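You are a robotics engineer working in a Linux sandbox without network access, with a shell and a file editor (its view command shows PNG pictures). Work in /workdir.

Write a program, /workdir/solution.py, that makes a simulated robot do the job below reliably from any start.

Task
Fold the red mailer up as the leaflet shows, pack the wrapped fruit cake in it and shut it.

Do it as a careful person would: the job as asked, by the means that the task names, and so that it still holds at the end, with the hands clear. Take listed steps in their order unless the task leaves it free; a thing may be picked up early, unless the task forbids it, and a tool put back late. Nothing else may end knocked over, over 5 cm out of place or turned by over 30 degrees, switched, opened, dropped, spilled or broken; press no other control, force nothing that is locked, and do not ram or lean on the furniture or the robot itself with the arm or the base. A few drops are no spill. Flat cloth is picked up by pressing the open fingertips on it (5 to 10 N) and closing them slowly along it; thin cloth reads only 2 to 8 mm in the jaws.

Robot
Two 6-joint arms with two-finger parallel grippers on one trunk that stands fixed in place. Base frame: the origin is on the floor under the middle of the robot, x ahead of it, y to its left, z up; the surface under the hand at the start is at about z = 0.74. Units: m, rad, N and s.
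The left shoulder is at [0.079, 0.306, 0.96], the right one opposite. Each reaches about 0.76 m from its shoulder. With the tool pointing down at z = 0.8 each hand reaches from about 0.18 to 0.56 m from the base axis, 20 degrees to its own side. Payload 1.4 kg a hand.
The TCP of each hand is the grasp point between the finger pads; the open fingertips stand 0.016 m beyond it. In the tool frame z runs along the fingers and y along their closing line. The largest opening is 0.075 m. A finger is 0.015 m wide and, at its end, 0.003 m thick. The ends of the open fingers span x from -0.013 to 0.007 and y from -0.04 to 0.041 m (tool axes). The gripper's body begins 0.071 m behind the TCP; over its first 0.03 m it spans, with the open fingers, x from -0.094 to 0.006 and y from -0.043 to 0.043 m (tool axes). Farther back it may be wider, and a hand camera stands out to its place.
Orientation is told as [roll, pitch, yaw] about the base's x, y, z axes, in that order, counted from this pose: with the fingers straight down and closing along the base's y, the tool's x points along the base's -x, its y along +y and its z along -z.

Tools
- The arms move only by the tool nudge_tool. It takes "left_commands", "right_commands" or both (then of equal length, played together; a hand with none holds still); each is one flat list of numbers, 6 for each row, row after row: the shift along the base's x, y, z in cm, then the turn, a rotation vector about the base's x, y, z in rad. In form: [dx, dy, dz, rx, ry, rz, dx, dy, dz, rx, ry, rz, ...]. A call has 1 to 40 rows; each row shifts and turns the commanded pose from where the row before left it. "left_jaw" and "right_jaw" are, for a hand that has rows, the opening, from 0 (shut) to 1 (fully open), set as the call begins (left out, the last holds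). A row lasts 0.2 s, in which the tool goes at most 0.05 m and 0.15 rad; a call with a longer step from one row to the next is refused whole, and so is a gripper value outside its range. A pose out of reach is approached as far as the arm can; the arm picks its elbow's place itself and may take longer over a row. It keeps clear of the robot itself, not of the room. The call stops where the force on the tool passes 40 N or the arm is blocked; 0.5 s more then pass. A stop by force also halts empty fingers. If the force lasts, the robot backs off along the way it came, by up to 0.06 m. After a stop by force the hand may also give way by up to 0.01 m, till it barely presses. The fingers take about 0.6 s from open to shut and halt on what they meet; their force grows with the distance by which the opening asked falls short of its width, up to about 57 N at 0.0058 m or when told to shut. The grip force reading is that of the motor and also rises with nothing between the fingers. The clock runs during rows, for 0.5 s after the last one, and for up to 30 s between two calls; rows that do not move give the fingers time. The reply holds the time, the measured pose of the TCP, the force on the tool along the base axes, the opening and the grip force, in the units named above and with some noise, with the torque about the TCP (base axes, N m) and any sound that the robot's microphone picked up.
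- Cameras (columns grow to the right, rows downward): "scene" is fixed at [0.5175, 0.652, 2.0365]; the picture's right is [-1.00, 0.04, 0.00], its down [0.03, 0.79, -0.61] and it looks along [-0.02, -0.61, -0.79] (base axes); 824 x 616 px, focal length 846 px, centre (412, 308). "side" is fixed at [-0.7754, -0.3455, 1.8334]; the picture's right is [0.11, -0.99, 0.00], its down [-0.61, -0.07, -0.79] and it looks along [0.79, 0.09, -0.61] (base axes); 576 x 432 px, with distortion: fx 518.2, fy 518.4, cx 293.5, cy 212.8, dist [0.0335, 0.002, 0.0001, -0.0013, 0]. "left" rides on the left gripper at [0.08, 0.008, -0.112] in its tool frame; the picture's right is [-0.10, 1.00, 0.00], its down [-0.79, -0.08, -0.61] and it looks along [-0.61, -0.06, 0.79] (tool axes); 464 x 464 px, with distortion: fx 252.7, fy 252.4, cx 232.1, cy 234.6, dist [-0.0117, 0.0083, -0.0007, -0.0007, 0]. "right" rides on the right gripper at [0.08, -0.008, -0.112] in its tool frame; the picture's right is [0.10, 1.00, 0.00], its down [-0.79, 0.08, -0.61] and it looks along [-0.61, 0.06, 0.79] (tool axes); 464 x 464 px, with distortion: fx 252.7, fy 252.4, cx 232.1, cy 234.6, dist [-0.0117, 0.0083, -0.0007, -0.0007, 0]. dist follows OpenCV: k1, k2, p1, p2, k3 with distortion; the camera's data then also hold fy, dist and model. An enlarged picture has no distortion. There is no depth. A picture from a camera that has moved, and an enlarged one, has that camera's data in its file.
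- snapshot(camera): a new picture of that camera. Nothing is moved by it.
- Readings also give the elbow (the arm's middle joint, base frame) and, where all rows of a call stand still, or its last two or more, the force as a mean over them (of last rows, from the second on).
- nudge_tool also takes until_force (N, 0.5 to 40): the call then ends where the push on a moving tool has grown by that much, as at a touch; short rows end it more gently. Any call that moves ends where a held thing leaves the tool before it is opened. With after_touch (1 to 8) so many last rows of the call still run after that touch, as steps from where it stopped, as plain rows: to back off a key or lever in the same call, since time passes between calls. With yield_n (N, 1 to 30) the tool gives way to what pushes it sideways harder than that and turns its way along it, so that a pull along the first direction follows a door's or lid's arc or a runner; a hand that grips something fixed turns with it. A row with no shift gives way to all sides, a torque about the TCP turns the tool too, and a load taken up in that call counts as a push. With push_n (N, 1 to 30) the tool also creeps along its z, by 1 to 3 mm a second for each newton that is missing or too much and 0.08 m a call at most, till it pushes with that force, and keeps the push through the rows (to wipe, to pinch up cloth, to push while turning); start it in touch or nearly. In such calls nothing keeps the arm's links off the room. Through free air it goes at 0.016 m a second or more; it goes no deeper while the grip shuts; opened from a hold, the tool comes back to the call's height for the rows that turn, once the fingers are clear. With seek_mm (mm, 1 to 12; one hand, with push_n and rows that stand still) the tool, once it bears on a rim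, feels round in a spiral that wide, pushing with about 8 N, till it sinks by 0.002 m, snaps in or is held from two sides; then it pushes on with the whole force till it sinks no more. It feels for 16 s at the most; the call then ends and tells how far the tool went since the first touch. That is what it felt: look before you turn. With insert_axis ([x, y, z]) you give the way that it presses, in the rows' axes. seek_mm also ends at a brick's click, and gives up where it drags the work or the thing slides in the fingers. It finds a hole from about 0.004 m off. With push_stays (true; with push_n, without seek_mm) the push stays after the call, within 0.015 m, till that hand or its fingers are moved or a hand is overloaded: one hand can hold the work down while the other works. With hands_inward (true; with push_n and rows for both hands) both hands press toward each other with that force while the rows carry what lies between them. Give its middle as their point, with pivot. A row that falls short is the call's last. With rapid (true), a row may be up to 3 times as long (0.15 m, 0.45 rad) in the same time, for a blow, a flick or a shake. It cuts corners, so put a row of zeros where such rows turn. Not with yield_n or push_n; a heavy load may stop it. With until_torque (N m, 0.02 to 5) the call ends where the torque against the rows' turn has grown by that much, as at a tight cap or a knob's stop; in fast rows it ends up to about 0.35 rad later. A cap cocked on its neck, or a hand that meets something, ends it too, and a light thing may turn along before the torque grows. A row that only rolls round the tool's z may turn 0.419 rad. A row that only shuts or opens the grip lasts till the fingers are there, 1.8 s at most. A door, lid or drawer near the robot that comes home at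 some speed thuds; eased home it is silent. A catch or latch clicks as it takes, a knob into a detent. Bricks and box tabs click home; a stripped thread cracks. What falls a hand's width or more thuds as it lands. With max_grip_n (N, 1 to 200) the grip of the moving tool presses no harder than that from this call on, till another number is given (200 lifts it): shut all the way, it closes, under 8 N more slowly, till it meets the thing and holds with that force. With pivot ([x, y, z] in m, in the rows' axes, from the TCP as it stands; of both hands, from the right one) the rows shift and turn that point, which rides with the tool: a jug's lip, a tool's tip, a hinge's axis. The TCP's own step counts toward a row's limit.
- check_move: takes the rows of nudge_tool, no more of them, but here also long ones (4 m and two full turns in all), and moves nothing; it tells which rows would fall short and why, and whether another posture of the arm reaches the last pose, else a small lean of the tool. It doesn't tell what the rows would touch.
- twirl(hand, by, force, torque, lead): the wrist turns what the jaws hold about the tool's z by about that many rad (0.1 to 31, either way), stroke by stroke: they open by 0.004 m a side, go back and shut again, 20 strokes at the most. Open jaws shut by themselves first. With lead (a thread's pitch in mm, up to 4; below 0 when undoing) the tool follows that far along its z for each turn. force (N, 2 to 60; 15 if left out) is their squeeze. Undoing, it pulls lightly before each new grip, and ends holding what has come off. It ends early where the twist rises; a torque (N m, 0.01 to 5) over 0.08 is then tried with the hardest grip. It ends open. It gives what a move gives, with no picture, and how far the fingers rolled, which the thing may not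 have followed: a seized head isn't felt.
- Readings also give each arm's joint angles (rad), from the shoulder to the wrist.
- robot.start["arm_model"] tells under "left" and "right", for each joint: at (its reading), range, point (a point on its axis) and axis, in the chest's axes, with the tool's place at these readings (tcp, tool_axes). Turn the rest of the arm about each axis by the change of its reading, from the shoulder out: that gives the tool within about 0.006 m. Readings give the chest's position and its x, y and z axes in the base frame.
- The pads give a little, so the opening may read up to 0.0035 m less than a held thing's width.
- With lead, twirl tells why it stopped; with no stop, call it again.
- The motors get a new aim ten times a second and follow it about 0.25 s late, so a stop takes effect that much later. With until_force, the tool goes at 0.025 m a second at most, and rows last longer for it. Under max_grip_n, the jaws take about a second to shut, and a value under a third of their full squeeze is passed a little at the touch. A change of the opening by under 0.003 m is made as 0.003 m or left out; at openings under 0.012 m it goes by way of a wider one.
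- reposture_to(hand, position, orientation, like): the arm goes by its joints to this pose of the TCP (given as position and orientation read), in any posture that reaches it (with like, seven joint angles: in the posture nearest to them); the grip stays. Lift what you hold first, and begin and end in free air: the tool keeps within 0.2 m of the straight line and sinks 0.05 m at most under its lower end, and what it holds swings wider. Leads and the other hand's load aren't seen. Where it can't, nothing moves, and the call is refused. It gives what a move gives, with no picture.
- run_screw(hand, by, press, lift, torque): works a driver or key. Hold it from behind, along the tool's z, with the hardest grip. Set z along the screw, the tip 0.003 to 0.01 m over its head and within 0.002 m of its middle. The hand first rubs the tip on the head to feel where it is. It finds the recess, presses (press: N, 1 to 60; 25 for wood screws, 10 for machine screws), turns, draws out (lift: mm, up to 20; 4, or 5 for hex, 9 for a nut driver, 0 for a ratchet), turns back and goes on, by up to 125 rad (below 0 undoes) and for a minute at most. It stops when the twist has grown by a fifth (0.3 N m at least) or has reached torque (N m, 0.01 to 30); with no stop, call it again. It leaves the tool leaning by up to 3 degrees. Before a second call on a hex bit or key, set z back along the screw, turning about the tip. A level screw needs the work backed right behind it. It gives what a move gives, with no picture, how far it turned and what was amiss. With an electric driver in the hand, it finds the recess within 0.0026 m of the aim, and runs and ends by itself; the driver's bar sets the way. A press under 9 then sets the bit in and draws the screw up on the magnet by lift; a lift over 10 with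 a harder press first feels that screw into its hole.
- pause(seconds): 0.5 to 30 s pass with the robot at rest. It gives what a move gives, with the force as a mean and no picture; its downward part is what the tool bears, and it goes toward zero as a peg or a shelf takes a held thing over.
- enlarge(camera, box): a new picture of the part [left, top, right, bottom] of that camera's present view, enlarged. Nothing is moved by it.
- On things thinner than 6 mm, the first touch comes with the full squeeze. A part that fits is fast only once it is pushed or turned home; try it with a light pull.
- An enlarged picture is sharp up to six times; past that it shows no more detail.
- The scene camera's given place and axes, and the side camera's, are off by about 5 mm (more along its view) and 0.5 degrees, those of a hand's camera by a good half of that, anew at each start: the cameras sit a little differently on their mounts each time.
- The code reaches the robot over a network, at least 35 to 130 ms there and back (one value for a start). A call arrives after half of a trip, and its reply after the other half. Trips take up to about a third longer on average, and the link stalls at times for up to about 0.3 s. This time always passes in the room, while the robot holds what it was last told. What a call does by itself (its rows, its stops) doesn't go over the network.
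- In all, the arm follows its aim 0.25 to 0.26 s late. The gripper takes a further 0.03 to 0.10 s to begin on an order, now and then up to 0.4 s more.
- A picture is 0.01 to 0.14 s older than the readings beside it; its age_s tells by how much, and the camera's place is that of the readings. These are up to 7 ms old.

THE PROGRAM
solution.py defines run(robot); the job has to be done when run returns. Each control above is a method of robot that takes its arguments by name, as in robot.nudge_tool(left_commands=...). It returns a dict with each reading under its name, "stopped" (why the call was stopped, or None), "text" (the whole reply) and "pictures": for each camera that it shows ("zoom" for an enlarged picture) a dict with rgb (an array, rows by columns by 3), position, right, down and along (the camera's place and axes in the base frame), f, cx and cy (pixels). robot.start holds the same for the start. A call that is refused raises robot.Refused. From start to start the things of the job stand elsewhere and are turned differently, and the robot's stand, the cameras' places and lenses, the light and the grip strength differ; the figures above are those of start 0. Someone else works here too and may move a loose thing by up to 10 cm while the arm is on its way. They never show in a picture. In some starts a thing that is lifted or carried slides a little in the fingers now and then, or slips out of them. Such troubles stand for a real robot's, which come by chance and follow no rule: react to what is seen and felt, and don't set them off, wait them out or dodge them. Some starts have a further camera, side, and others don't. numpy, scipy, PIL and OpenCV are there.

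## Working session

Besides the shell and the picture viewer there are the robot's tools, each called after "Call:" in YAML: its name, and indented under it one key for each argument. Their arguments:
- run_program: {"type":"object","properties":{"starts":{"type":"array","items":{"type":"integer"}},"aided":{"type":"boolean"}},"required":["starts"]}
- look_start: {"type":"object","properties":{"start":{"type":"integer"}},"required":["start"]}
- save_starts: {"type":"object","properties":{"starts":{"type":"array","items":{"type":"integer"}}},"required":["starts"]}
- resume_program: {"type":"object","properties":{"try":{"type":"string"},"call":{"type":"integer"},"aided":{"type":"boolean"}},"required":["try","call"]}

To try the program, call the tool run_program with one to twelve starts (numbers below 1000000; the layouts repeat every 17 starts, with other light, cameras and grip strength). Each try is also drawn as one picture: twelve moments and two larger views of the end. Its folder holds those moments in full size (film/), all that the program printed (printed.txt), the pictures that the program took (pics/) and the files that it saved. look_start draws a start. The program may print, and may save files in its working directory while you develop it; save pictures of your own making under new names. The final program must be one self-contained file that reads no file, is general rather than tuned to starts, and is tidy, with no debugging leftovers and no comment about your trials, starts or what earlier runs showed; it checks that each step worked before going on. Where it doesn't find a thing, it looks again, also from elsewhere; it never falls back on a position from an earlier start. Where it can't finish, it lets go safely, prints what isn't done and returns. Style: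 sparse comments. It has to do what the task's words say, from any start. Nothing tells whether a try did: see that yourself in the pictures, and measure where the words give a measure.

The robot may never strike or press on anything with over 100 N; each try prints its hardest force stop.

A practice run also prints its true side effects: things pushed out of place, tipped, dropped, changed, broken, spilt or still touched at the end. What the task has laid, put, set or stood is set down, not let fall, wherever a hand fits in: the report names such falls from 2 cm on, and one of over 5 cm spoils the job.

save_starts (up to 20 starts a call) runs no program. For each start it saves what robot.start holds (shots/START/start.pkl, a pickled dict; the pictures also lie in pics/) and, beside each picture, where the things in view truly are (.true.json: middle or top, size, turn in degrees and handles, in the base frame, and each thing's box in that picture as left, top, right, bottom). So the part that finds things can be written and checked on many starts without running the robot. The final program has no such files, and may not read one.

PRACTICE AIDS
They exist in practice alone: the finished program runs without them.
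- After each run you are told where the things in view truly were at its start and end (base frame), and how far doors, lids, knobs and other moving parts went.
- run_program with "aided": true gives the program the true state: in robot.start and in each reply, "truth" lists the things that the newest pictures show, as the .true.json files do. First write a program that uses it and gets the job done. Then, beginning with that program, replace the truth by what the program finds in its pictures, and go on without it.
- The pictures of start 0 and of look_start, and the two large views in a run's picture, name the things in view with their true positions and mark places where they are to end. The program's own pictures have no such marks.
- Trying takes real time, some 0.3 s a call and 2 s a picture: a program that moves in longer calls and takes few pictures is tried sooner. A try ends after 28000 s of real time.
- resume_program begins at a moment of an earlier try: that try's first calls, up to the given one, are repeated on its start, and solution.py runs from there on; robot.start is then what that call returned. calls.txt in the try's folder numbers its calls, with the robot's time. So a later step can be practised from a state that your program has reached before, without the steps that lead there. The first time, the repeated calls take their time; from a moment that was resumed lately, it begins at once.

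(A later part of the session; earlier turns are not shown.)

Call:
run_program:
  starts: [63,56,57,59,82,72]
  aided: true

```text
start 63: the program ran to its end; ended at 1759 s after 976 calls; force stops 1, the hardest at 40 N; side effects: none; picture: runs/089_start63/film.png
truly, at the start (base frame, m): red mailer middle [0.383, 0.039, 0.741], turned -141.0 degrees; wrapped fruit cake middle [0.694, 0.006, 0.759], turned -96.0 degrees; red mailer inside top [0.386, 0.036, 0.743], turned -141.0 degrees; leaflet middle [0.316, -0.529, 0.873], turned -118.0 degrees; red mailer front wall middle [0.325, 0.112, 0.741], turned to 0.0 degrees (shut 90.0, open 0.0); red mailer left front ear middle [0.429, 0.193, 0.741], turned to -0.0 degrees (shut 90.0, open 0.0); red mailer right front ear middle [0.223, 0.028, 0.741], turned to -0.0 degrees (shut 90.0, open 0.0); red mailer left outer wall middle [0.493, 0.126, 0.741], turned to 0.0 degrees (shut 90.0, open 0.0); red mailer right outer wall middle [0.274, -0.048, 0.741], turned to 0.0 degrees (shut 90.0, open 0.0); red mailer left wall top middle [0.52, 0.148, 0.741], turned to 0.0 degrees (shut 90.0, open 0.0); red mailer right wall top middle [0.247, -0.07, 0.741], turned to 0.0 degrees (shut 90.0, open 0.0); red mailer back wall middle [0.441, -0.034, 0.741], turned to -0.0 degrees (shut 90.0, open 0.0); red mailer left inner wall middle [0.547, 0.17, 0.741], turned to 0.0 degrees (shut 90.0, open 0.0); red mailer right inner wall middle [0.22, -0.092, 0.741], turned to 0.0 degrees (shut 90.0, open 0.0); red mailer left back ear middle [0.544, 0.05, 0.741], turned to 0.0 degrees (shut 90.0, open 0.0); red mailer right back ear middle [0.337, -0.115, 0.741], turned to 0.0 degrees (shut 90.0, open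 0.0)
truly, at the end (base frame, m): red mailer middle [0.437, 0.055, 0.741], turned -94.0 degrees; wrapped fruit cake middle [0.441, 0.051, 0.762], turned 86.0 degrees; red mailer inside top [0.441, 0.055, 0.743], turned -94.0 degrees; red mailer left wall top middle [0.445, 0.16, 0.805], turned to 90.3 degrees (shut 90.0, open 0.0); red mailer right wall top middle [0.43, -0.05, 0.804], turned to 92.3 degrees (shut 90.0, open 0.0); red mailer left lid wing middle [0.445, 0.152, 0.779], turned to 89.0 degrees (shut 90.0, open 0.0); red mailer left outer wall middle [0.446, 0.164, 0.773], turned to 89.6 degrees (shut 90.0, open 0.0); red mailer right lid wing middle [0.431, -0.041, 0.779], turned to 90.1 degrees (shut 90.0, open 0.0); red mailer right outer wall middle [0.429, -0.053, 0.773], turned to 89.6 degrees (shut 90.0, open 0.0); red mailer left inner wall middle [0.445, 0.156, 0.773], turned to 89.0 degrees (shut 90.0, open 0.0); red mailer left back ear middle [0.479, 0.158, 0.771], turned to 89.6 degrees (shut 90.0, open 0.0); red mailer right inner wall middle [0.43, -0.046, 0.773], turned to 87.0 degrees (shut 90.0, open 0.0); red mailer right back ear middle [0.463, -0.052, 0.771], turned to 89.6 degrees (shut 90.0, open 0.0); red mailer left front ear middle [0.411, 0.163, 0.772], turned to 89.5 degrees (shut 90.0, open 0.0); red mailer lid middle [0.438, 0.055, 0.803], turned to 90.7 degrees (shut 90.0, open 0.0); red mailer back wall middle [0.498, 0.051, 0.773], turned to 90.9 degrees (shut 90.0, open 0.0)
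truly, parts that move: red mailer front wall turns from 90 (shut) to 0 (open) degrees: 0 at the start, 0 to 143 on the way, 89.5 at the end; red mailer left front ear turns from 90 (shut) to 0 (open) degrees: -0 at the start, -18.3 to 151 on the way, 89.5 at the end; red mailer right front ear turns from 90 (shut) to 0 (open) degrees: -0 at the start, -18.3 to 156.3 on the way, 89.5 at the end; red mailer left outer wall turns from 90 (shut) to 0 (open) degrees: 0 at the start, -0.1 to 90.4 on the way, 89.6 at the end; red mailer right outer wall turns from 90 (shut) to 0 (open) degrees: 0 at the start, -0.2 to 90.4 on the way, 89.6 at the end; red mailer left wall top turns from 90 (shut) to 0 (open) degrees: 0 at the start, -0.4 to 98.7 on the way, 90.3 at the end; red mailer right wall top turns from 90 (shut) to 0 (open) degrees: 0 at the start, -0.6 to 98.8 on the way, 92.3 at the end; red mailer back wall turns from 90 (shut) to 0 (open) degrees: -0 at the start, -0 to 149.4 on the way, 90.9 at the end
Trying again: stopped in row 2 (right hand): the force on the tool passed its limit at 40 N (the readings are from after the stop); the commanded pose #236
Trying again: stopped in row 15 (right hand): the held thing left the tool; the commanded pose is now the measured one #626
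Trying again: the cake was not where it had been #659
DONE #976

start 56: the program ran to its end; ended at 1178 s after 635 calls; force stops 0; side effects: none; picture: runs/089_start56/film.png
truly, at the start (base frame, m): red mailer middle [0.3, -0.205, 0.741], turned -136.0 degrees; wrapped fruit cake middle [0.687, 0.043, 0.759], turned -79.0 degrees; red mailer inside top [0.303, -0.208, 0.743], turned -136.0 degrees; red mailer back wall middle [0.365, -0.273, 0.741], turned to -0.0 degrees (shut 90.0, open 0.0); red mailer right outer wall middle [0.199, -0.302, 0.741], turned to 0.0 degrees (shut 90.0, open 0.0); red mailer right back ear middle [0.268, -0.363, 0.741], turned to 0.0 degrees (shut 90.0, open 0.0); red mailer front wall middle [0.236, -0.138, 0.741], turned to 0.0 degrees (shut 90.0, open 0.0); red mailer right wall top middle [0.174, -0.326, 0.741], turned to 0.0 degrees (shut 90.0, open 0.0); red mailer right front ear middle [0.141, -0.23, 0.741], turned to -0.0 degrees (shut 90.0, open 0.0); red mailer lid middle [0.428, -0.339, 0.741], turned to -0.0 degrees (shut 90.0, open 0.0); red mailer right inner wall middle [0.149, -0.349, 0.741], turned to 0.0 degrees (shut 90.0, open 0.0); red mailer right lid wing middle [0.341, -0.423, 0.741], turned to 0.0 degrees (shut 90.0, open 0.0); red mailer left back ear middle [0.459, -0.18, 0.741], turned to 0.0 degrees (shut 90.0, open 0.0); red mailer left outer wall middle [0.402, -0.109, 0.741], turned to 0.0 degrees (shut 90.0, open 0.0); red mailer left front ear middle [0.333, -0.048, 0.741], turned to -0.0 degrees (shut 90.0, open 0.0); red mailer left wall top middle [0.427, -0.085, 0.741], turned to 0.0 degrees (shut 90.0, open 0.0)
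truly, at the end (base frame, m): red mailer middle [0.401, -0.075, 0.741], turned -90.0 degrees; wrapped fruit cake middle [0.403, -0.073, 0.762], turned -90.0 degrees; red mailer inside top [0.405, -0.075, 0.743], turned -90.0 degrees; red mailer left wall top middle [0.401, 0.03, 0.805], turned to 86.2 degrees (shut 90.0, open 0.0); red mailer right wall top middle [0.401, -0.18, 0.804], turned to 92.1 degrees (shut 90.0, open 0.0); red mailer left outer wall middle [0.401, 0.034, 0.773], turned to 89.6 degrees (shut 90.0, open 0.0); red mailer left lid wing middle [0.402, 0.023, 0.779], turned to 89.1 degrees (shut 90.0, open 0.0); red mailer right lid wing middle [0.402, -0.172, 0.779], turned to 89.7 degrees (shut 90.0, open 0.0); red mailer right outer wall middle [0.401, -0.183, 0.773], turned to 89.6 degrees (shut 90.0, open 0.0); red mailer left inner wall middle [0.401, 0.027, 0.774], turned to 93.1 degrees (shut 90.0, open 0.0); red mailer left back ear middle [0.435, 0.03, 0.771], turned to 89.6 degrees (shut 90.0, open 0.0); red mailer right inner wall middle [0.401, -0.176, 0.773], turned to 87.2 degrees (shut 90.0, open 0.0); red mailer right front ear middle [0.367, -0.18, 0.772], turned to 89.5 degrees (shut 90.0, open 0.0); red mailer lid middle [0.402, -0.075, 0.802], turned to 91.3 degrees (shut 90.0, open 0.0); red mailer back wall middle [0.462, -0.075, 0.773], turned to 90.9 degrees (shut 90.0, open 0.0); red mailer front wall middle [0.34, -0.075, 0.773], turned to 89.5 degrees (shut 90.0, open 0.0)
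truly, parts that move: red mailer back wall turns from 90 (shut) to 0 (open) degrees: -0 at the start, -0 to 148.4 on the way, 90.9 at the end; red mailer right outer wall turns from 90 (shut) to 0 (open) degrees: 0 at the start, -0.2 to 90.4 on the way, 89.6 at the end; red mailer right back ear turns from 90 (shut) to 0 (open) degrees: 0 at the start, -29.3 to 151.5 on the way, 89.6 at the end; red mailer front wall turns from 90 (shut) to 0 (open) degrees: 0 at the start, 0 to 141.5 on the way, 89.5 at the end; red mailer right wall top turns from 90 (shut) to 0 (open) degrees: 0 at the start, -0.6 to 98.5 on the way, 92.1 at the end; red mailer right front ear turns from 90 (shut) to 0 (open) degrees: -0 at the start, -13.9 to 155.2 on the way, 89.5 at the end; red mailer lid turns from 90 (shut) to 0 (open) degrees: -0 at the start, -26.6 to 91.3 on the way, 91.3 at the end; red mailer right inner wall turns from 90 (shut) to 0 (open) degrees: 0 at the start, 0 to 110.5 on the way, 87.2 at the end
DONE #635

start 57: the program ran to its end; ended at 1155 s after 623 calls; force stops 0; side effects: none; picture: runs/089_start57/film.png
truly, at the start (base frame, m): red mailer middle [0.331, -0.074, 0.741], turned -118.0 degrees; wrapped fruit cake middle [0.676, 0.014, 0.759], turned -59.0 degrees; red mailer inside top [0.335, -0.076, 0.743], turned -118.0 degrees; red mailer left front ear middle [0.314, 0.086, 0.741], turned to -0.0 degrees (shut 90.0, open 0.0); red mailer left outer wall middle [0.398, 0.049, 0.741], turned to 0.0 degrees (shut 90.0, open 0.0); red mailer left wall top middle [0.415, 0.08, 0.741], turned to 0.0 degrees (shut 90.0, open 0.0); red mailer left inner wall middle [0.431, 0.11, 0.741], turned to 0.0 degrees (shut 90.0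, open 0.0); red mailer right back ear middle [0.349, -0.234, 0.741], turned to 0.0 degrees (shut 90.0, open 0.0); red mailer front wall middle [0.25, -0.03, 0.741], turned to 0.0 degrees (shut 90.0, open 0.0); red mailer right outer wall middle [0.265, -0.197, 0.741], turned to 0.0 degrees (shut 90.0, open 0.0); red mailer right wall top middle [0.248, -0.227, 0.741], turned to 0.0 degrees (shut 90.0, open 0.0); red mailer right inner wall middle [0.232, -0.258, 0.741], turned to 0.0 degrees (shut 90.0, open 0.0); red mailer right lid wing middle [0.437, -0.268, 0.741], turned to 0.0 degrees (shut 90.0, open 0.0); red mailer left back ear middle [0.475, -0.001, 0.741], turned to 0.0 degrees (shut 90.0, open 0.0); red mailer back wall middle [0.413, -0.118, 0.741], turned to -0.0 degrees (shut 90.0, open 0.0); red mailer right front ear middle [0.188, -0.146, 0.741], turned to -0.0 degrees (shut 90.0, open 0.0)
truly, at the end (base frame, m): red mailer middle [0.399, 0.002, 0.741], turned -88.0 degrees; wrapped fruit cake middle [0.403, 0.01, 0.762], turned -88.0 degrees; red mailer inside top [0.403, 0.002, 0.743], turned -88.0 degrees; red mailer right wall top middle [0.403, -0.103, 0.804], turned to 93.2 degrees (shut 90.0, open 0.0); red mailer left wall top middle [0.395, 0.107, 0.805], turned to 84.5 degrees (shut 90.0, open 0.0); red mailer right lid wing middle [0.403, -0.094, 0.78], turned to 91.7 degrees (shut 90.0, open 0.0); red mailer right outer wall middle [0.403, -0.106, 0.773], turned to 89.6 degrees (shut 90.0, open 0.0); red mailer left lid wing middle [0.395, 0.099, 0.78], turned to 89.0 degrees (shut 90.0, open 0.0); red mailer left outer wall middle [0.394, 0.11, 0.773], turned to 89.6 degrees (shut 90.0, open 0.0); red mailer right inner wall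 middle [0.403, -0.099, 0.773], turned to 86.2 degrees (shut 90.0, open 0.0); red mailer left inner wall middle [0.395, 0.103, 0.774], turned to 94.9 degrees (shut 90.0, open 0.0); red mailer left back ear middle [0.428, 0.108, 0.771], turned to 89.6 degrees (shut 90.0, open 0.0); red mailer left front ear middle [0.36, 0.106, 0.772], turned to 89.5 degrees (shut 90.0, open 0.0); red mailer lid middle [0.399, 0.002, 0.803], turned to 90.1 degrees (shut 90.0, open 0.0); red mailer back wall middle [0.46, 0.004, 0.773], turned to 90.9 degrees (shut 90.0, open 0.0); red mailer tuck flap middle [0.34, 0.0, 0.774], turned to 89.5 degrees (shut 90.0, open 0.0)
truly, parts that move: red mailer left front ear turns from 90 (shut) to 0 (open) degrees: -0 at the start, -20.2 to 150.5 on the way, 89.5 at the end; red mailer left outer wall turns from 90 (shut) to 0 (open) degrees: 0 at the start, -0.2 to 90.4 on the way, 89.6 at the end; red mailer left wall top turns from 90 (shut) to 0 (open) degrees: 0 at the start, 0 to 99.2 on the way, 84.5 at the end; red mailer left inner wall turns from 90 (shut) to 0 (open) degrees: 0 at the start, 0 to 112.5 on the way, 94.9 at the end; red mailer right back ear turns from 90 (shut) to 0 (open) degrees: 0 at the start, -30 to 150.7 on the way, 89.6 at the end; red mailer front wall turns from 90 (shut) to 0 (open) degrees: 0 at the start, 0 to 143.7 on the way, 89.5 at the end; red mailer right outer wall turns from 90 (shut) to 0 (open) degrees: 0 at the start, -0.3 to 90.4 on the way, 89.6 at the end; red mailer right wall top turns from 90 (shut) to 0 (open) degrees: 0 at the start, -0.5 to 99.1 on the way, 93.2 at the end
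DONE #623

start 59: the program ran to its end; ended at 1193 s after 647 calls; force stops 0; side effects: none; picture: runs/089_start59/film.png
truly, at the start (base frame, m): red mailer middle [0.315, -0.165, 0.741], turned -131.0 degrees; wrapped fruit cake middle [0.61, 0.103, 0.759], turned -93.0 degrees; red mailer inside top [0.318, -0.168, 0.743], turned -131.0 degrees; red mailer back wall middle [0.386, -0.226, 0.741], turned to -0.0 degrees (shut 90.0, open 0.0); red mailer right back ear middle [0.298, -0.325, 0.741], turned to 0.0 degrees (shut 90.0, open 0.0); red mailer right outer wall middle [0.224, -0.271, 0.741], turned to 0.0 degrees (shut 90.0, open 0.0); red mailer right wall top middle [0.201, -0.297, 0.741], turned to 0.0 degrees (shut 90.0, open 0.0); red mailer lid middle [0.455, -0.285, 0.741], turned to -0.0 degrees (shut 90.0, open 0.0); red mailer right lid wing middle [0.377, -0.377, 0.741], turned to 0.0 degrees (shut 90.0, open 0.0); red mailer front wall middle [0.245, -0.104, 0.741], turned to 0.0 degrees (shut 90.0, open 0.0); red mailer right front ear middle [0.159, -0.205, 0.741], turned to -0.0 degrees (shut 90.0, open 0.0); red mailer right inner wall middle [0.179, -0.323, 0.741], turned to 0.0 degrees (shut 90.0, open 0.0); red mailer left back ear middle [0.471, -0.125, 0.741], turned to 0.0 degrees (shut 90.0, open 0.0); red mailer left outer wall middle [0.407, -0.059, 0.741], turned to 0.0 degrees (shut 90.0, open 0.0); red mailer left lid wing middle [0.534, -0.195, 0.741], turned to 0.0 degrees (shut 90.0, open 0.0); red mailer tuck flap middle [0.521, -0.343, 0.741], turned to -0.0 degrees (shut 90.0, open 0.0)
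truly, at the end (base frame, m): red mailer middle [0.405, 0.005, 0.741], turned -88.0 degrees; wrapped fruit cake middle [0.407, 0.014, 0.762], turned -88.0 degrees; red mailer inside top [0.409, 0.005, 0.743], turned -88.0 degrees; red mailer right wall top middle [0.408, -0.1, 0.804], turned to 92.9 degrees (shut 90.0, open 0.0); red mailer left wall top middle [0.402, 0.11, 0.805], turned to 88.7 degrees (shut 90.0, open 0.0); red mailer right outer wall middle [0.408, -0.103, 0.773], turned to 89.6 degrees (shut 90.0, open 0.0); red mailer right lid wing middle [0.408, -0.091, 0.779], turned to 92.6 degrees (shut 90.0, open 0.0); red mailer right back ear middle [0.442, -0.099, 0.771], turned to 89.6 degrees (shut 90.0, open 0.0); red mailer left lid wing middle [0.402, 0.102, 0.779], turned to 89.0 degrees (shut 90.0, open 0.0); red mailer right inner wall middle [0.408, -0.096, 0.773], turned to 86.4 degrees (shut 90.0, open 0.0); red mailer left outer wall middle [0.401, 0.114, 0.773], turned to 89.6 degrees (shut 90.0, open 0.0); red mailer left back ear middle [0.435, 0.111, 0.771], turned to 89.6 degrees (shut 90.0, open 0.0); red mailer left inner wall middle [0.402, 0.106, 0.774], turned to 90.6 degrees (shut 90.0, open 0.0); red mailer right front ear middle [0.374, -0.101, 0.772], turned to 89.5 degrees (shut 90.0, open 0.0); red mailer left front ear middle [0.367, 0.109, 0.772], turned to 89.5 degrees (shut 90.0, open 0.0); red mailer lid middle [0.405, 0.005, 0.802], turned to 91.1 degrees (shut 90.0, open 0.0)
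truly, parts that move: red mailer back wall turns from 90 (shut) to 0 (open) degrees: -0 at the start, -0 to 149.3 on the way, 91 at the end; red mailer right back ear turns from 90 (shut) to 0 (open) degrees: 0 at the start, -32.8 to 152.2 on the way, 89.6 at the end; red mailer right outer wall turns from 90 (shut) to 0 (open) degrees: 0 at the start, -0.4 to 90.4 on the way, 89.6 at the end; red mailer right wall top turns from 90 (shut) to 0 (open) degrees: 0 at the start, -0.6 to 99 on the way, 92.9 at the end; red mailer lid turns from 90 (shut) to 0 (open) degrees: -0 at the start, -29 to 91.1 on the way, 91.1 at the end; red mailer right lid wing turns from 90 (shut) to 0 (open) degrees: 0 at the start, -0.5 to 156 on the way, 92.6 at the end; red mailer front wall turns from 90 (shut) to 0 (open) degrees: 0 at the start, 0 to 138.2 on the way, 89.4 at the end; red mailer right front ear turns from 90 (shut) to 0 (open) degrees: -0 at the start, -6.9 to 161.1 on the way, 89.5 at the end
DONE #647

start 82: the program ran to its end; ended at 1125 s after 595 calls; force stops 0; side effects: none; picture: runs/089_start82/film.png
truly, at the start (base frame, m): red mailer middle [0.388, -0.013, 0.741], turned -112.0 degrees; wrapped fruit cake middle [0.745, 0.204, 0.759], turned -23.0 degrees; red mailer inside top [0.391, -0.015, 0.743], turned -112.0 degrees; leaflet middle [0.33, -0.499, 0.873], turned -137.0 degrees; red mailer left front ear middle [0.353, 0.144, 0.741], turned to -0.0 degrees (shut 90.0, open 0.0); red mailer left wall top middle [0.454, 0.149, 0.741], turned to 0.0 degrees (shut 90.0, open 0.0); red mailer left inner wall middle [0.467, 0.18, 0.741], turned to 0.0 degrees (shut 90.0, open 0.0); red mailer left outer wall middle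 [0.441, 0.116, 0.741], turned to 0.0 degrees (shut 90.0, open 0.0); red mailer front wall middle [0.302, 0.022, 0.741], turned to 0.0 degrees (shut 90.0, open 0.0); red mailer left back ear middle [0.523, 0.075, 0.741], turned to 0.0 degrees (shut 90.0, open 0.0); red mailer right inner wall middle [0.308, -0.207, 0.741], turned to 0.0 degrees (shut 90.0, open 0.0); red mailer right wall top middle [0.321, -0.175, 0.741], turned to 0.0 degrees (shut 90.0, open 0.0); red mailer back wall middle [0.474, -0.048, 0.741], turned to -0.0 degrees (shut 90.0, open 0.0); red mailer right outer wall middle [0.334, -0.143, 0.741], turned to 0.0 degrees (shut 90.0, open 0.0); red mailer right back ear middle [0.422, -0.17, 0.741], turned to 0.0 degrees (shut 90.0, open 0.0); red mailer left lid wing middle [0.605, 0.028, 0.741], turned to 0.0 degrees (shut 90.0, open 0.0)
truly, at the end (base frame, m): red mailer middle [0.445, 0.064, 0.741], turned -86.0 degrees; wrapped fruit cake middle [0.447, 0.068, 0.762], turned -85.0 degrees; red mailer inside top [0.449, 0.065, 0.743], turned -86.0 degrees; red mailer left wall top middle [0.438, 0.169, 0.805], turned to 87.5 degrees (shut 90.0, open 0.0); red mailer right wall top middle [0.453, -0.041, 0.804], turned to 91.0 degrees (shut 90.0, open 0.0); red mailer left lid wing middle [0.439, 0.162, 0.779], turned to 89.1 degrees (shut 90.0, open 0.0); red mailer left outer wall middle [0.437, 0.173, 0.773], turned to 89.6 degrees (shut 90.0, open 0.0); red mailer right lid wing middle [0.453, -0.033, 0.779], turned to 89.1 degrees (shut 90.0, open 0.0); red mailer right outer wall middle [0.453, -0.044, 0.773], turned to 89.6 degrees (shut 90.0, open 0.0); red mailer left inner wall middle [0.438, 0.165, 0.774], turned to 91.9 degrees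 (shut 90.0, open 0.0); red mailer left back ear middle [0.471, 0.172, 0.771], turned to 89.6 degrees (shut 90.0, open 0.0); red mailer right inner wall middle [0.453, -0.037, 0.773], turned to 88.4 degrees (shut 90.0, open 0.0); red mailer right back ear middle [0.486, -0.038, 0.771], turned to 89.6 degrees (shut 90.0, open 0.0); red mailer left front ear middle [0.403, 0.167, 0.772], turned to 89.5 degrees (shut 90.0, open 0.0); red mailer right front ear middle [0.419, -0.043, 0.772], turned to 89.5 degrees (shut 90.0, open 0.0); red mailer lid middle [0.446, 0.064, 0.802], turned to 91.2 degrees (shut 90.0, open 0.0)
truly, parts that move: red mailer left front ear turns from 90 (shut) to 0 (open) degrees: -0 at the start, -14.6 to 149.7 on the way, 89.5 at the end; red mailer left wall top turns from 90 (shut) to 0 (open) degrees: 0 at the start, -0.1 to 99.5 on the way, 87.5 at the end; red mailer left inner wall turns from 90 (shut) to 0 (open) degrees: 0 at the start, 0 to 109.7 on the way, 91.9 at the end; red mailer left outer wall turns from 90 (shut) to 0 (open) degrees: 0 at the start, -0.1 to 90.4 on the way, 89.6 at the end; red mailer front wall turns from 90 (shut) to 0 (open) degrees: 0 at the start, 0 to 141.9 on the way, 89.5 at the end; red mailer left back ear turns from 90 (shut) to 0 (open) degrees: 0 at the start, -33 to 149.9 on the way, 89.6 at the end; red mailer right inner wall turns from 90 (shut) to 0 (open) degrees: 0 at the start, -0.5 to 110 on the way, 88.4 at the end; red mailer right wall top turns from 90 (shut) to 0 (open) degrees: 0 at the start, -0.5 to 99 on the way, 91 at the end
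DONE #595

start 72: the program ran to its end; ended at 1272 s after 672 calls; force stops 0; side effects: none; picture: runs/089_start72/film.png
truly, at the start (base frame, m): red mailer middle [0.393, -0.225, 0.741], turned -137.0 degrees; wrapped fruit cake middle [0.688, -0.159, 0.759], turned 73.0 degrees; red mailer inside top [0.395, -0.228, 0.743], turned -137.0 degrees; red mailer right back ear middle [0.358, -0.383, 0.741], turned to 0.0 degrees (shut 90.0, open 0.0); red mailer right outer wall middle [0.29, -0.321, 0.741], turned to 0.0 degrees (shut 90.0, open 0.0); red mailer right wall top middle [0.265, -0.344, 0.741], turned to 0.0 degrees (shut 90.0, open 0.0); red mailer right inner wall middle [0.239, -0.368, 0.741], turned to 0.0 degrees (shut 90.0, open 0.0); red mailer left front ear middle [0.427, -0.068, 0.741], turned to -0.0 degrees (shut 90.0, open 0.0); red mailer front wall middle [0.33, -0.157, 0.741], turned to 0.0 degrees (shut 90.0, open 0.0); red mailer right lid wing middle [0.431, -0.443, 0.741], turned to 0.0 degrees (shut 90.0, open 0.0); red mailer right front ear middle [0.233, -0.248, 0.741], turned to -0.0 degrees (shut 90.0, open 0.0); red mailer back wall middle [0.456, -0.294, 0.741], turned to -0.0 degrees (shut 90.0, open 0.0); red mailer lid middle [0.518, -0.36, 0.741], turned to -0.0 degrees (shut 90.0, open 0.0); red mailer left outer wall middle [0.495, -0.13, 0.741], turned to 0.0 degrees (shut 90.0, open 0.0); red mailer left wall top middle [0.521, -0.106, 0.741], turned to 0.0 degrees (shut 90.0, open 0.0); red mailer tuck flap middle [0.578, -0.425, 0.741], turned to -0.0 degrees (shut 90.0, open 0.0)
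truly, at the end (base frame, m): red mailer middle [0.419, -0.112, 0.741], turned -85.0 degrees; wrapped fruit cake middle [0.421, -0.102, 0.762], turned -85.0 degrees; red mailer inside top [0.423, -0.111, 0.743], turned -85.0 degrees; red mailer right wall top middle [0.428, -0.217, 0.804], turned to 92.1 degrees (shut 90.0, open 0.0); red mailer left wall top middle [0.409, -0.007, 0.805], turned to 85.0 degrees (shut 90.0, open 0.0); red mailer right outer wall middle [0.428, -0.22, 0.773], turned to 89.6 degrees (shut 90.0, open 0.0); red mailer right lid wing middle [0.428, -0.208, 0.779], turned to 90.5 degrees (shut 90.0, open 0.0); red mailer right inner wall middle [0.428, -0.213, 0.773], turned to 87.2 degrees (shut 90.0, open 0.0); red mailer right back ear middle [0.461, -0.214, 0.771], turned to 89.6 degrees (shut 90.0, open 0.0); red mailer left outer wall middle [0.409, -0.004, 0.773], turned to 89.6 degrees (shut 90.0, open 0.0); red mailer left lid wing middle [0.411, -0.015, 0.779], turned to 89.1 degrees (shut 90.0, open 0.0); red mailer left inner wall middle [0.41, -0.011, 0.774], turned to 94.3 degrees (shut 90.0, open 0.0); red mailer left back ear middle [0.443, -0.004, 0.771], turned to 89.6 degrees (shut 90.0, open 0.0); red mailer left front ear middle [0.375, -0.01, 0.772], turned to 89.5 degrees (shut 90.0, open 0.0); red mailer lid middle [0.419, -0.112, 0.802], turned to 91.3 degrees (shut 90.0, open 0.0); red mailer back wall middle [0.479, -0.106, 0.773], turned to 90.9 degrees (shut 90.0, open 0.0)
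truly, parts that move: red mailer right back ear turns from 90 (shut) to 0 (open) degrees: 0 at the start, -28.8 to 154.8 on the way, 89.6 at the end; red mailer right outer wall turns from 90 (shut) to 0 (open) degrees: 0 at the start, -0.1 to 90.4 on the way, 89.6 at the end; red mailer right wall top turns from 90 (shut) to 0 (open) degrees: 0 at the start, -0.6 to 99.3 on the way, 92.1 at the end; red mailer right inner wall turns from 90 (shut) to 0 (open) degrees: 0 at the start, -0.4 to 110.9 on the way, 87.2 at the end; red mailer left front ear turns from 90 (shut) to 0 (open) degrees: -0 at the start, -18.9 to 152.6 on the way, 89.5 at the end; red mailer front wall turns from 90 (shut) to 0 (open) degrees: 0 at the start, 0 to 143.2 on the way, 89.5 at the end; red mailer right lid wing turns from 90 (shut) to 0 (open) degrees: 0 at the start, -0.5 to 152.6 on the way, 90.5 at the end; red mailer right front ear turns from 90 (shut) to 0 (open) degrees: -0 at the start, -18.9 to 157.8 on the way, 89.5 at the end
DONE #672
```

```bash
cd /workdir && grep -n "^>\|Trying\|TROUBLE" runs/089_start63/log.txt | cut -c1-170 | awk '{printf "%s | ", $0} END {print ""}'; n=$(grep -n TROUBLE runs/089_start63/log.txt | head -1 | cut -d: -f1); sed -n "$((n-8)),$((n+6))p" runs/089_start63/log.txt | cut -c1-260
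```

```text
5:> park_cake #28 t48 | 12:> park_cake #55 t86 | 20:> park_cake #85 t132 | 27:> park_cake #110 t173 | 35:> slide #137 t221 | 43:> slide #159 t257 | 55:> fold_front_wall 1 156 #229 t365 | 59:   TROUBLE arc stopped in row 2 (right hand): the force on the tool passed its limit at 40 N (the readings are from after the stop); the commanded pose is now the meas | 60:Trying again: stopped in row 2 (right hand): the force on the tool passed its limit at 40 N (the readings are from after the stop); the commanded pose is now the measu | 63:> fold_front_wall 1 156 #253 t406 | 72:> slide #276 t459 | 77:> break_back_crease 1 #297 t492 | 87:> crease_back_wall 1 150 #325 t544 | 97:> fold_ear 1 1 160 #351 t608 | 105:> fold_ear -1 1 160 #373 t660 | 113:> fold_ear 1 1 155 #395 t713 | 121:> fold_ear -1 1 155 #417 t766 | 129:> crease_side 1 #439 t820 | 136:> crease_side -1 #462 t863 | 143:> slide #485 t906 | 148:> roll_side 1 #506 t938 | 186:> slide #552 t1017 | 191:> roll_side -1 #573 t1050 | 230:> pack_cake #619 t1129 | 232:   TROUBLE over stopped in row 15 (right hand): the held thing left the tool; the commanded pose is now the measured one r[28 -232 59] e[0 0 0] F[-1 -1 -1] w44.8 cake | 233:Trying again: stopped in row 15 (right hand): the held thing left the tool; the commanded pose is now the measured one | 237:> pack_cake #643 t1171 | 241:Trying again: the cake was not where it had been | 245:> pack_cake #674 t1219 | 254:> fold_wing 1 152 #698 t1265 | 261:> fold_wing -1 152 #722 t1316 | 268:> slide #746 t1366 | 272:> slide #767 t1400 | 276:> slide #788 t1432 | 280:> slide #809 t1465 | 284:> slide #830 t1498 | 288:> slide #851 t1531 | 292:> slide #872 t1564 | 296:> crease_flap 1 114 #893 t1596 | 304:> crease_lid 1 #919 t1647 | 311:> tuck_flap 1 #942 t1695 | 
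cal 15/16 [384.0 38.9 -51.5] [368.3 -0.4 -31.4] true [367.   0. -31.] rms 0.99
room -45.0 154 [371 -6 -28] [431 54 -4] [431 54 -4]
look #229 bad 0.000 [369 -1 -31] err [0.7 -1.1 -0.0]
   cake [625 -292 0][-1.6 4.1 0.2]
> fold_front_wall 1 156 #229 t365
   touch r[21 16 3] e[1 1 2] F[-1 -1 1] w0.0
   press r[20 13 -2] e[0 -2 -3] F[-1 -3 22] w0.0
   edge l[-122 79 -19] e[1 1 1] F[-5 0 0] w0.0
   TROUBLE arc stopped in row 2 (right hand): the force on the tool passed its limit at 40 N (the readings are from after the stop); the commanded pose is now the measured one l[-126 78 -20] e[0 0 0] F[-1 1 1] w0.0
Trying again: stopped in row 2 (right hand): the force on the tool passed its limit at 40 N (the readings are from after the stop); the commanded pose is now the measured one
look #253 bad 0.000 [371 -1 -32] err [1.5 -0.7 0.5] fr=6(1) Lfe=-4(0) Rfe=-5(0)
   cake [625 -291 0][-1.1 4.8 0.0]
> fold_front_wall 1 156 #253 t406
   touch r[19 14 3] e[-1 -1 2] F[1 -1 4] w0.0
   press r[18 10 -3] e[-2 -5 -4] F[0 -6 26] w0.0
```

```bash
cd /workdir && sed -n "68,76p;143,147p;186,190p;228,296p" runs/089_start63/log.txt | cut -c1-230; grep -h "press r\|press l" runs/08[59]*/log.txt | grep -o "F\[[-0-9 ]*\]" | tr -d 'F[]' | awk '{print int(sqrt($1*$1+$2*$2+$3*$3)/2)*2}' | sort -n | uniq -c | tr '\n' ';'
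```

```text
   off l[-77 79 49] e[1 1 0] F[1 0 0] w0.0 fr=85 Lfe=-6 Rfe=-6
   front done l[-78 79 109] e[0 1 -1] F[-1 0 -1] w0.0 r[18 14 109] e[-2 -1 -1] F[-1 -1 -1] w0.0
look #276 bad 0.000 [371 -1 -32] err [0.6 -0.2 0.4] fr=85(85) Lfe=-2(-6) Rfe=-5(-6)
   cake [625 -292 0][-1.2 4.5 0.1]
> slide #276 t459
   carried l[-51 82 25] e[2 -1 0] F[0 -1 2] w2.2 box[24 76 28]/0
   let go l[-65 94 99] e[-1 1 0] F[-1 -1 -1] w28.4
look #297 bad 0.000 [432 52 -4] err [0.7 0.5 -0.1] Ro=-5(0)
   cake [623 -291 -1][-2.8 5.5 -0.7]
> slide #485 t906
   carried l[-68 43 24] e[4 -1 -1] F[1 -1 1] w2.2 box[-3 0 -2]/0 ba=73
   let go l[-83 59 98] e[0 2 -1] F[-1 0 -1] w28.4
look #506 bad 0.001 [436 51 -4] err [1.2 0.1 0.1] Rfe=98(92) Ro=28(34) Rr=6(0) Ri=6(0)
   cake [623 -291 0][-3.5 4.9 0.0]
> slide #552 t1017
   carried l[-68 42 24] e[3 -2 -1] F[1 0 0] w2.2 box[-6 4 0]/0
   let go l[-69 56 99] e[0 -1 -1] F[-1 0 0] w28.4
look #573 bad 0.001 [435 55 -4] err [0.9 -0.6 0.4] Lr=82(91) Li=98(88) Rfe=98(92) Ro=28(33) Rr=6(0) Ri=6(0)
   cake [623 -290 0][-3.0 5.7 0.2]
look #619 bad 0.001 [435 55 -4] err [0.8 -0.4 0.4] fr=92(90) ba=91(90) Lr=82(91) Li=98(88) Rfe=90(90) Rbe=90(90) Ro=93(90) Rr=85(93) Ri=97(86)
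   cake [623 -290 0][-3.1 5.8 0.1]
> pack_cake #619 t1129
   cake [629 -295 0][2.8 0.7 0.5]
   TROUBLE over stopped in row 15 (right hand): the held thing left the tool; the commanded pose is now the measured one r[28 -232 59] e[0 0 0] F[-1 -1 -1] w44.8 cake[47 -240 10]/0
Trying again: stopped in row 15 (right hand): the held thing left the tool; the commanded pose is now the measured one
look #643 bad 0.000 [435 55 -4] err [0.7 0.1 0.3] Lr=82(91) Li=98(88) Rr=85(93) Ri=97(86)
   cake None
   cake None
> pack_cake #643 t1171
   cake None
   cake None
   cake [469 -185 6][2.9 2.8 0.2]
Trying again: the cake was not where it had been
look #674 bad 0.001 [435 55 -4] err [0.8 0.2 0.3] Lr=82(91) Li=98(88) Rr=84(93) Ri=97(86)
   cake [468 -185 7][1.6 2.6 1.3]
   cake None
> pack_cake #674 t1219
   cake [466 -189 6][0.2 -1.1 0.7]
   over r[-11 -1 114] e[-2 -1 1] F[-1 -1 -5] w55.0 cake[-12 -1 91]/11
   in r[1 -1 48] e[-1 -1 0] F[-1 0 -2] w55.0 cake[1 -1 90]/11
   down r[0 -4 28] e[-5 -4 -1] F[-1 -1 3] w55.2 cake[1 -4 91]/9
   out r[-11 0 135] e[0 0 -3] F[1 1 -1] w64.2 cake[3 -4 91]/0
look #698 bad 0.017 [436 55 -4] err [0.9 0.2 0.3] Lr=82(91) Li=98(88) Rr=85(93) Ri=97(86)
   cake None
   cake [440 50 87][1.5 -1.4 -0.1]
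> fold_wing 1 152 #698 t1265
   holding r[-62 -49 23] e[-1 -4 -3] F[0 0 11] w2.2 box[1 0 0]/0 cake[5 -4 91]/0
   at wing l[78 138 120] e[1 -1 0] F[3 1 -1] w0.0
   wing l[45 63 123] e[4 1 1] F[0 1 0] w0.0 li=-3 Lw=151
   off l[-19 188 148] e[1 -2 -2] F[2 1 -1] w0.0 ba=89 li=-2 Lw=89
   let go r[-59 -77 92] e[-1 0 -2] F[1 1 0] w28.4
look #722 bad 0.018 [437 56 -4] err [0.1 -0.3 0.8] Lr=82(91) Li=98(88) Lw=87(89) Rr=85(93) Ri=97(86)
> fold_wing -1 152 #722 t1316
   holding l[-60 44 24] e[0 -1 -1] F[-1 1 9] w2.6 box[2 -1 0]/0 cake[6 -4 91]/0
   at wing r[81 -141 121] e[1 -2 2] F[-2 0 0] w0.0
   wing r[49 -64 124] e[4 -2 1] F[-3 -3 0] w0.0 Rw=152 li=-4
   off r[-19 -188 150] e[1 2 0] F[0 1 0] w0.0 Rw=90 li=-1
   let go l[-55 77 94] e[1 1 1] F[-3 0 0] w28.4
look #746 bad 0.001 [439 55 -3] err [0.8 -0.5 0.3] Lr=82(91) Li=98(88) Rr=85(93) Ri=97(87) Rw=88(90)
> slide #746 t1366
   carried l[-62 38 26] e[6 -2 1] F[3 0 2] w2.2 box[1 1 0]/0 cake[5 -3 91]/0 Lr=91
   let go l[-63 53 98] e[0 0 -1] F[0 0 -1] w28.4
look #767 bad 0.001 [441 54 -3] err [0.3 -0.8 0.4] Lr=82(91) Li=98(88) Rr=85(93) Ri=97(87)
> slide #767 t1400
   carried l[-63 39 26] e[7 -2 1] F[1 0 1] w2.2
   let go l[-64 52 100] e[0 -1 1] F[0 -1 0] w28.4
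look #788 bad 0.001 [442 55 -3] err [0.2 -0.5 0.4] Lr=82(91) Li=98(88) Rr=85(93) Ri=97(87)
> slide #788 t1432
   carried l[-62 38 26] e[8 -2 0] F[3 0 0] w2.2 box[1 -1 0]/0 cake[5 -4 91]/0
   let go l[-64 54 98] e[2 1 -1] F[-1 0 0] w28.4
look #809 bad 0.001 [442 53 -3] err [-0.2 -0.6 0.1] Lr=82(91) Li=98(89) Rr=85(93) Ri=97(87)
> slide #809 t1465
   carried l[-66 39 25] e[5 -1 -1] F[2 0 0] w2.2 box[-4 0 -1]/0 cake[0 -3 90]/0
   let go l[-66 52 98] e[1 -2 -2] F[0 1 -2] w28.4
look #830 bad 0.001 [439 53 -4] err [0.5 -0.8 0.7] Lr=82(91) Li=98(89) Rr=85(92) Ri=97(87)
> slide #830 t1498
   carried l[-63 39 28] e[5 -1 2] F[3 -1 2] w2.2
   let go l[-65 53 99] e[-1 -1 0] F[0 0 0] w28.4
look #851 bad 0.001 [439 53 -4] err [0.6 -0.9 0.5] Lr=82(91) Li=98(89) Rr=85(92) Ri=97(87)
> slide #851 t1531
   carried l[-61 39 26] e[7 -1 1] F[2 0 1] w2.2 box[1 0 -1]/0 cake[6 -4 90]/0
   let go l[-62 53 99] e[2 0 0] F[-2 0 0] w28.4
look #872 bad 0.001 [441 52 -4] err [0.7 -0.7 0.5] Lr=82(91) Li=98(89) Rr=85(92) Ri=97(87)
> slide #872 t1564
   carried l[-65 40 25] e[5 -1 0] F[3 -1 0] w2.2 box[-3 2 -1]/0 cake[1 -2 90]/0 Rr=92
   let go l[-67 52 100] e[-1 -2 1] F[0 0 -1] w28.4
look #893 bad 0.001 [439 53 -4] err [0.5 -0.9 0.2] Lr=82(91) Li=98(89) Rr=85(92) Ri=97(87)
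> crease_flap 1 114 #893 t1596
      1 6;      1 8;     14 10;     18 12;     29 14;      7 16;     10 20;     41 22;     41 24;     16 26;      3 28;
```

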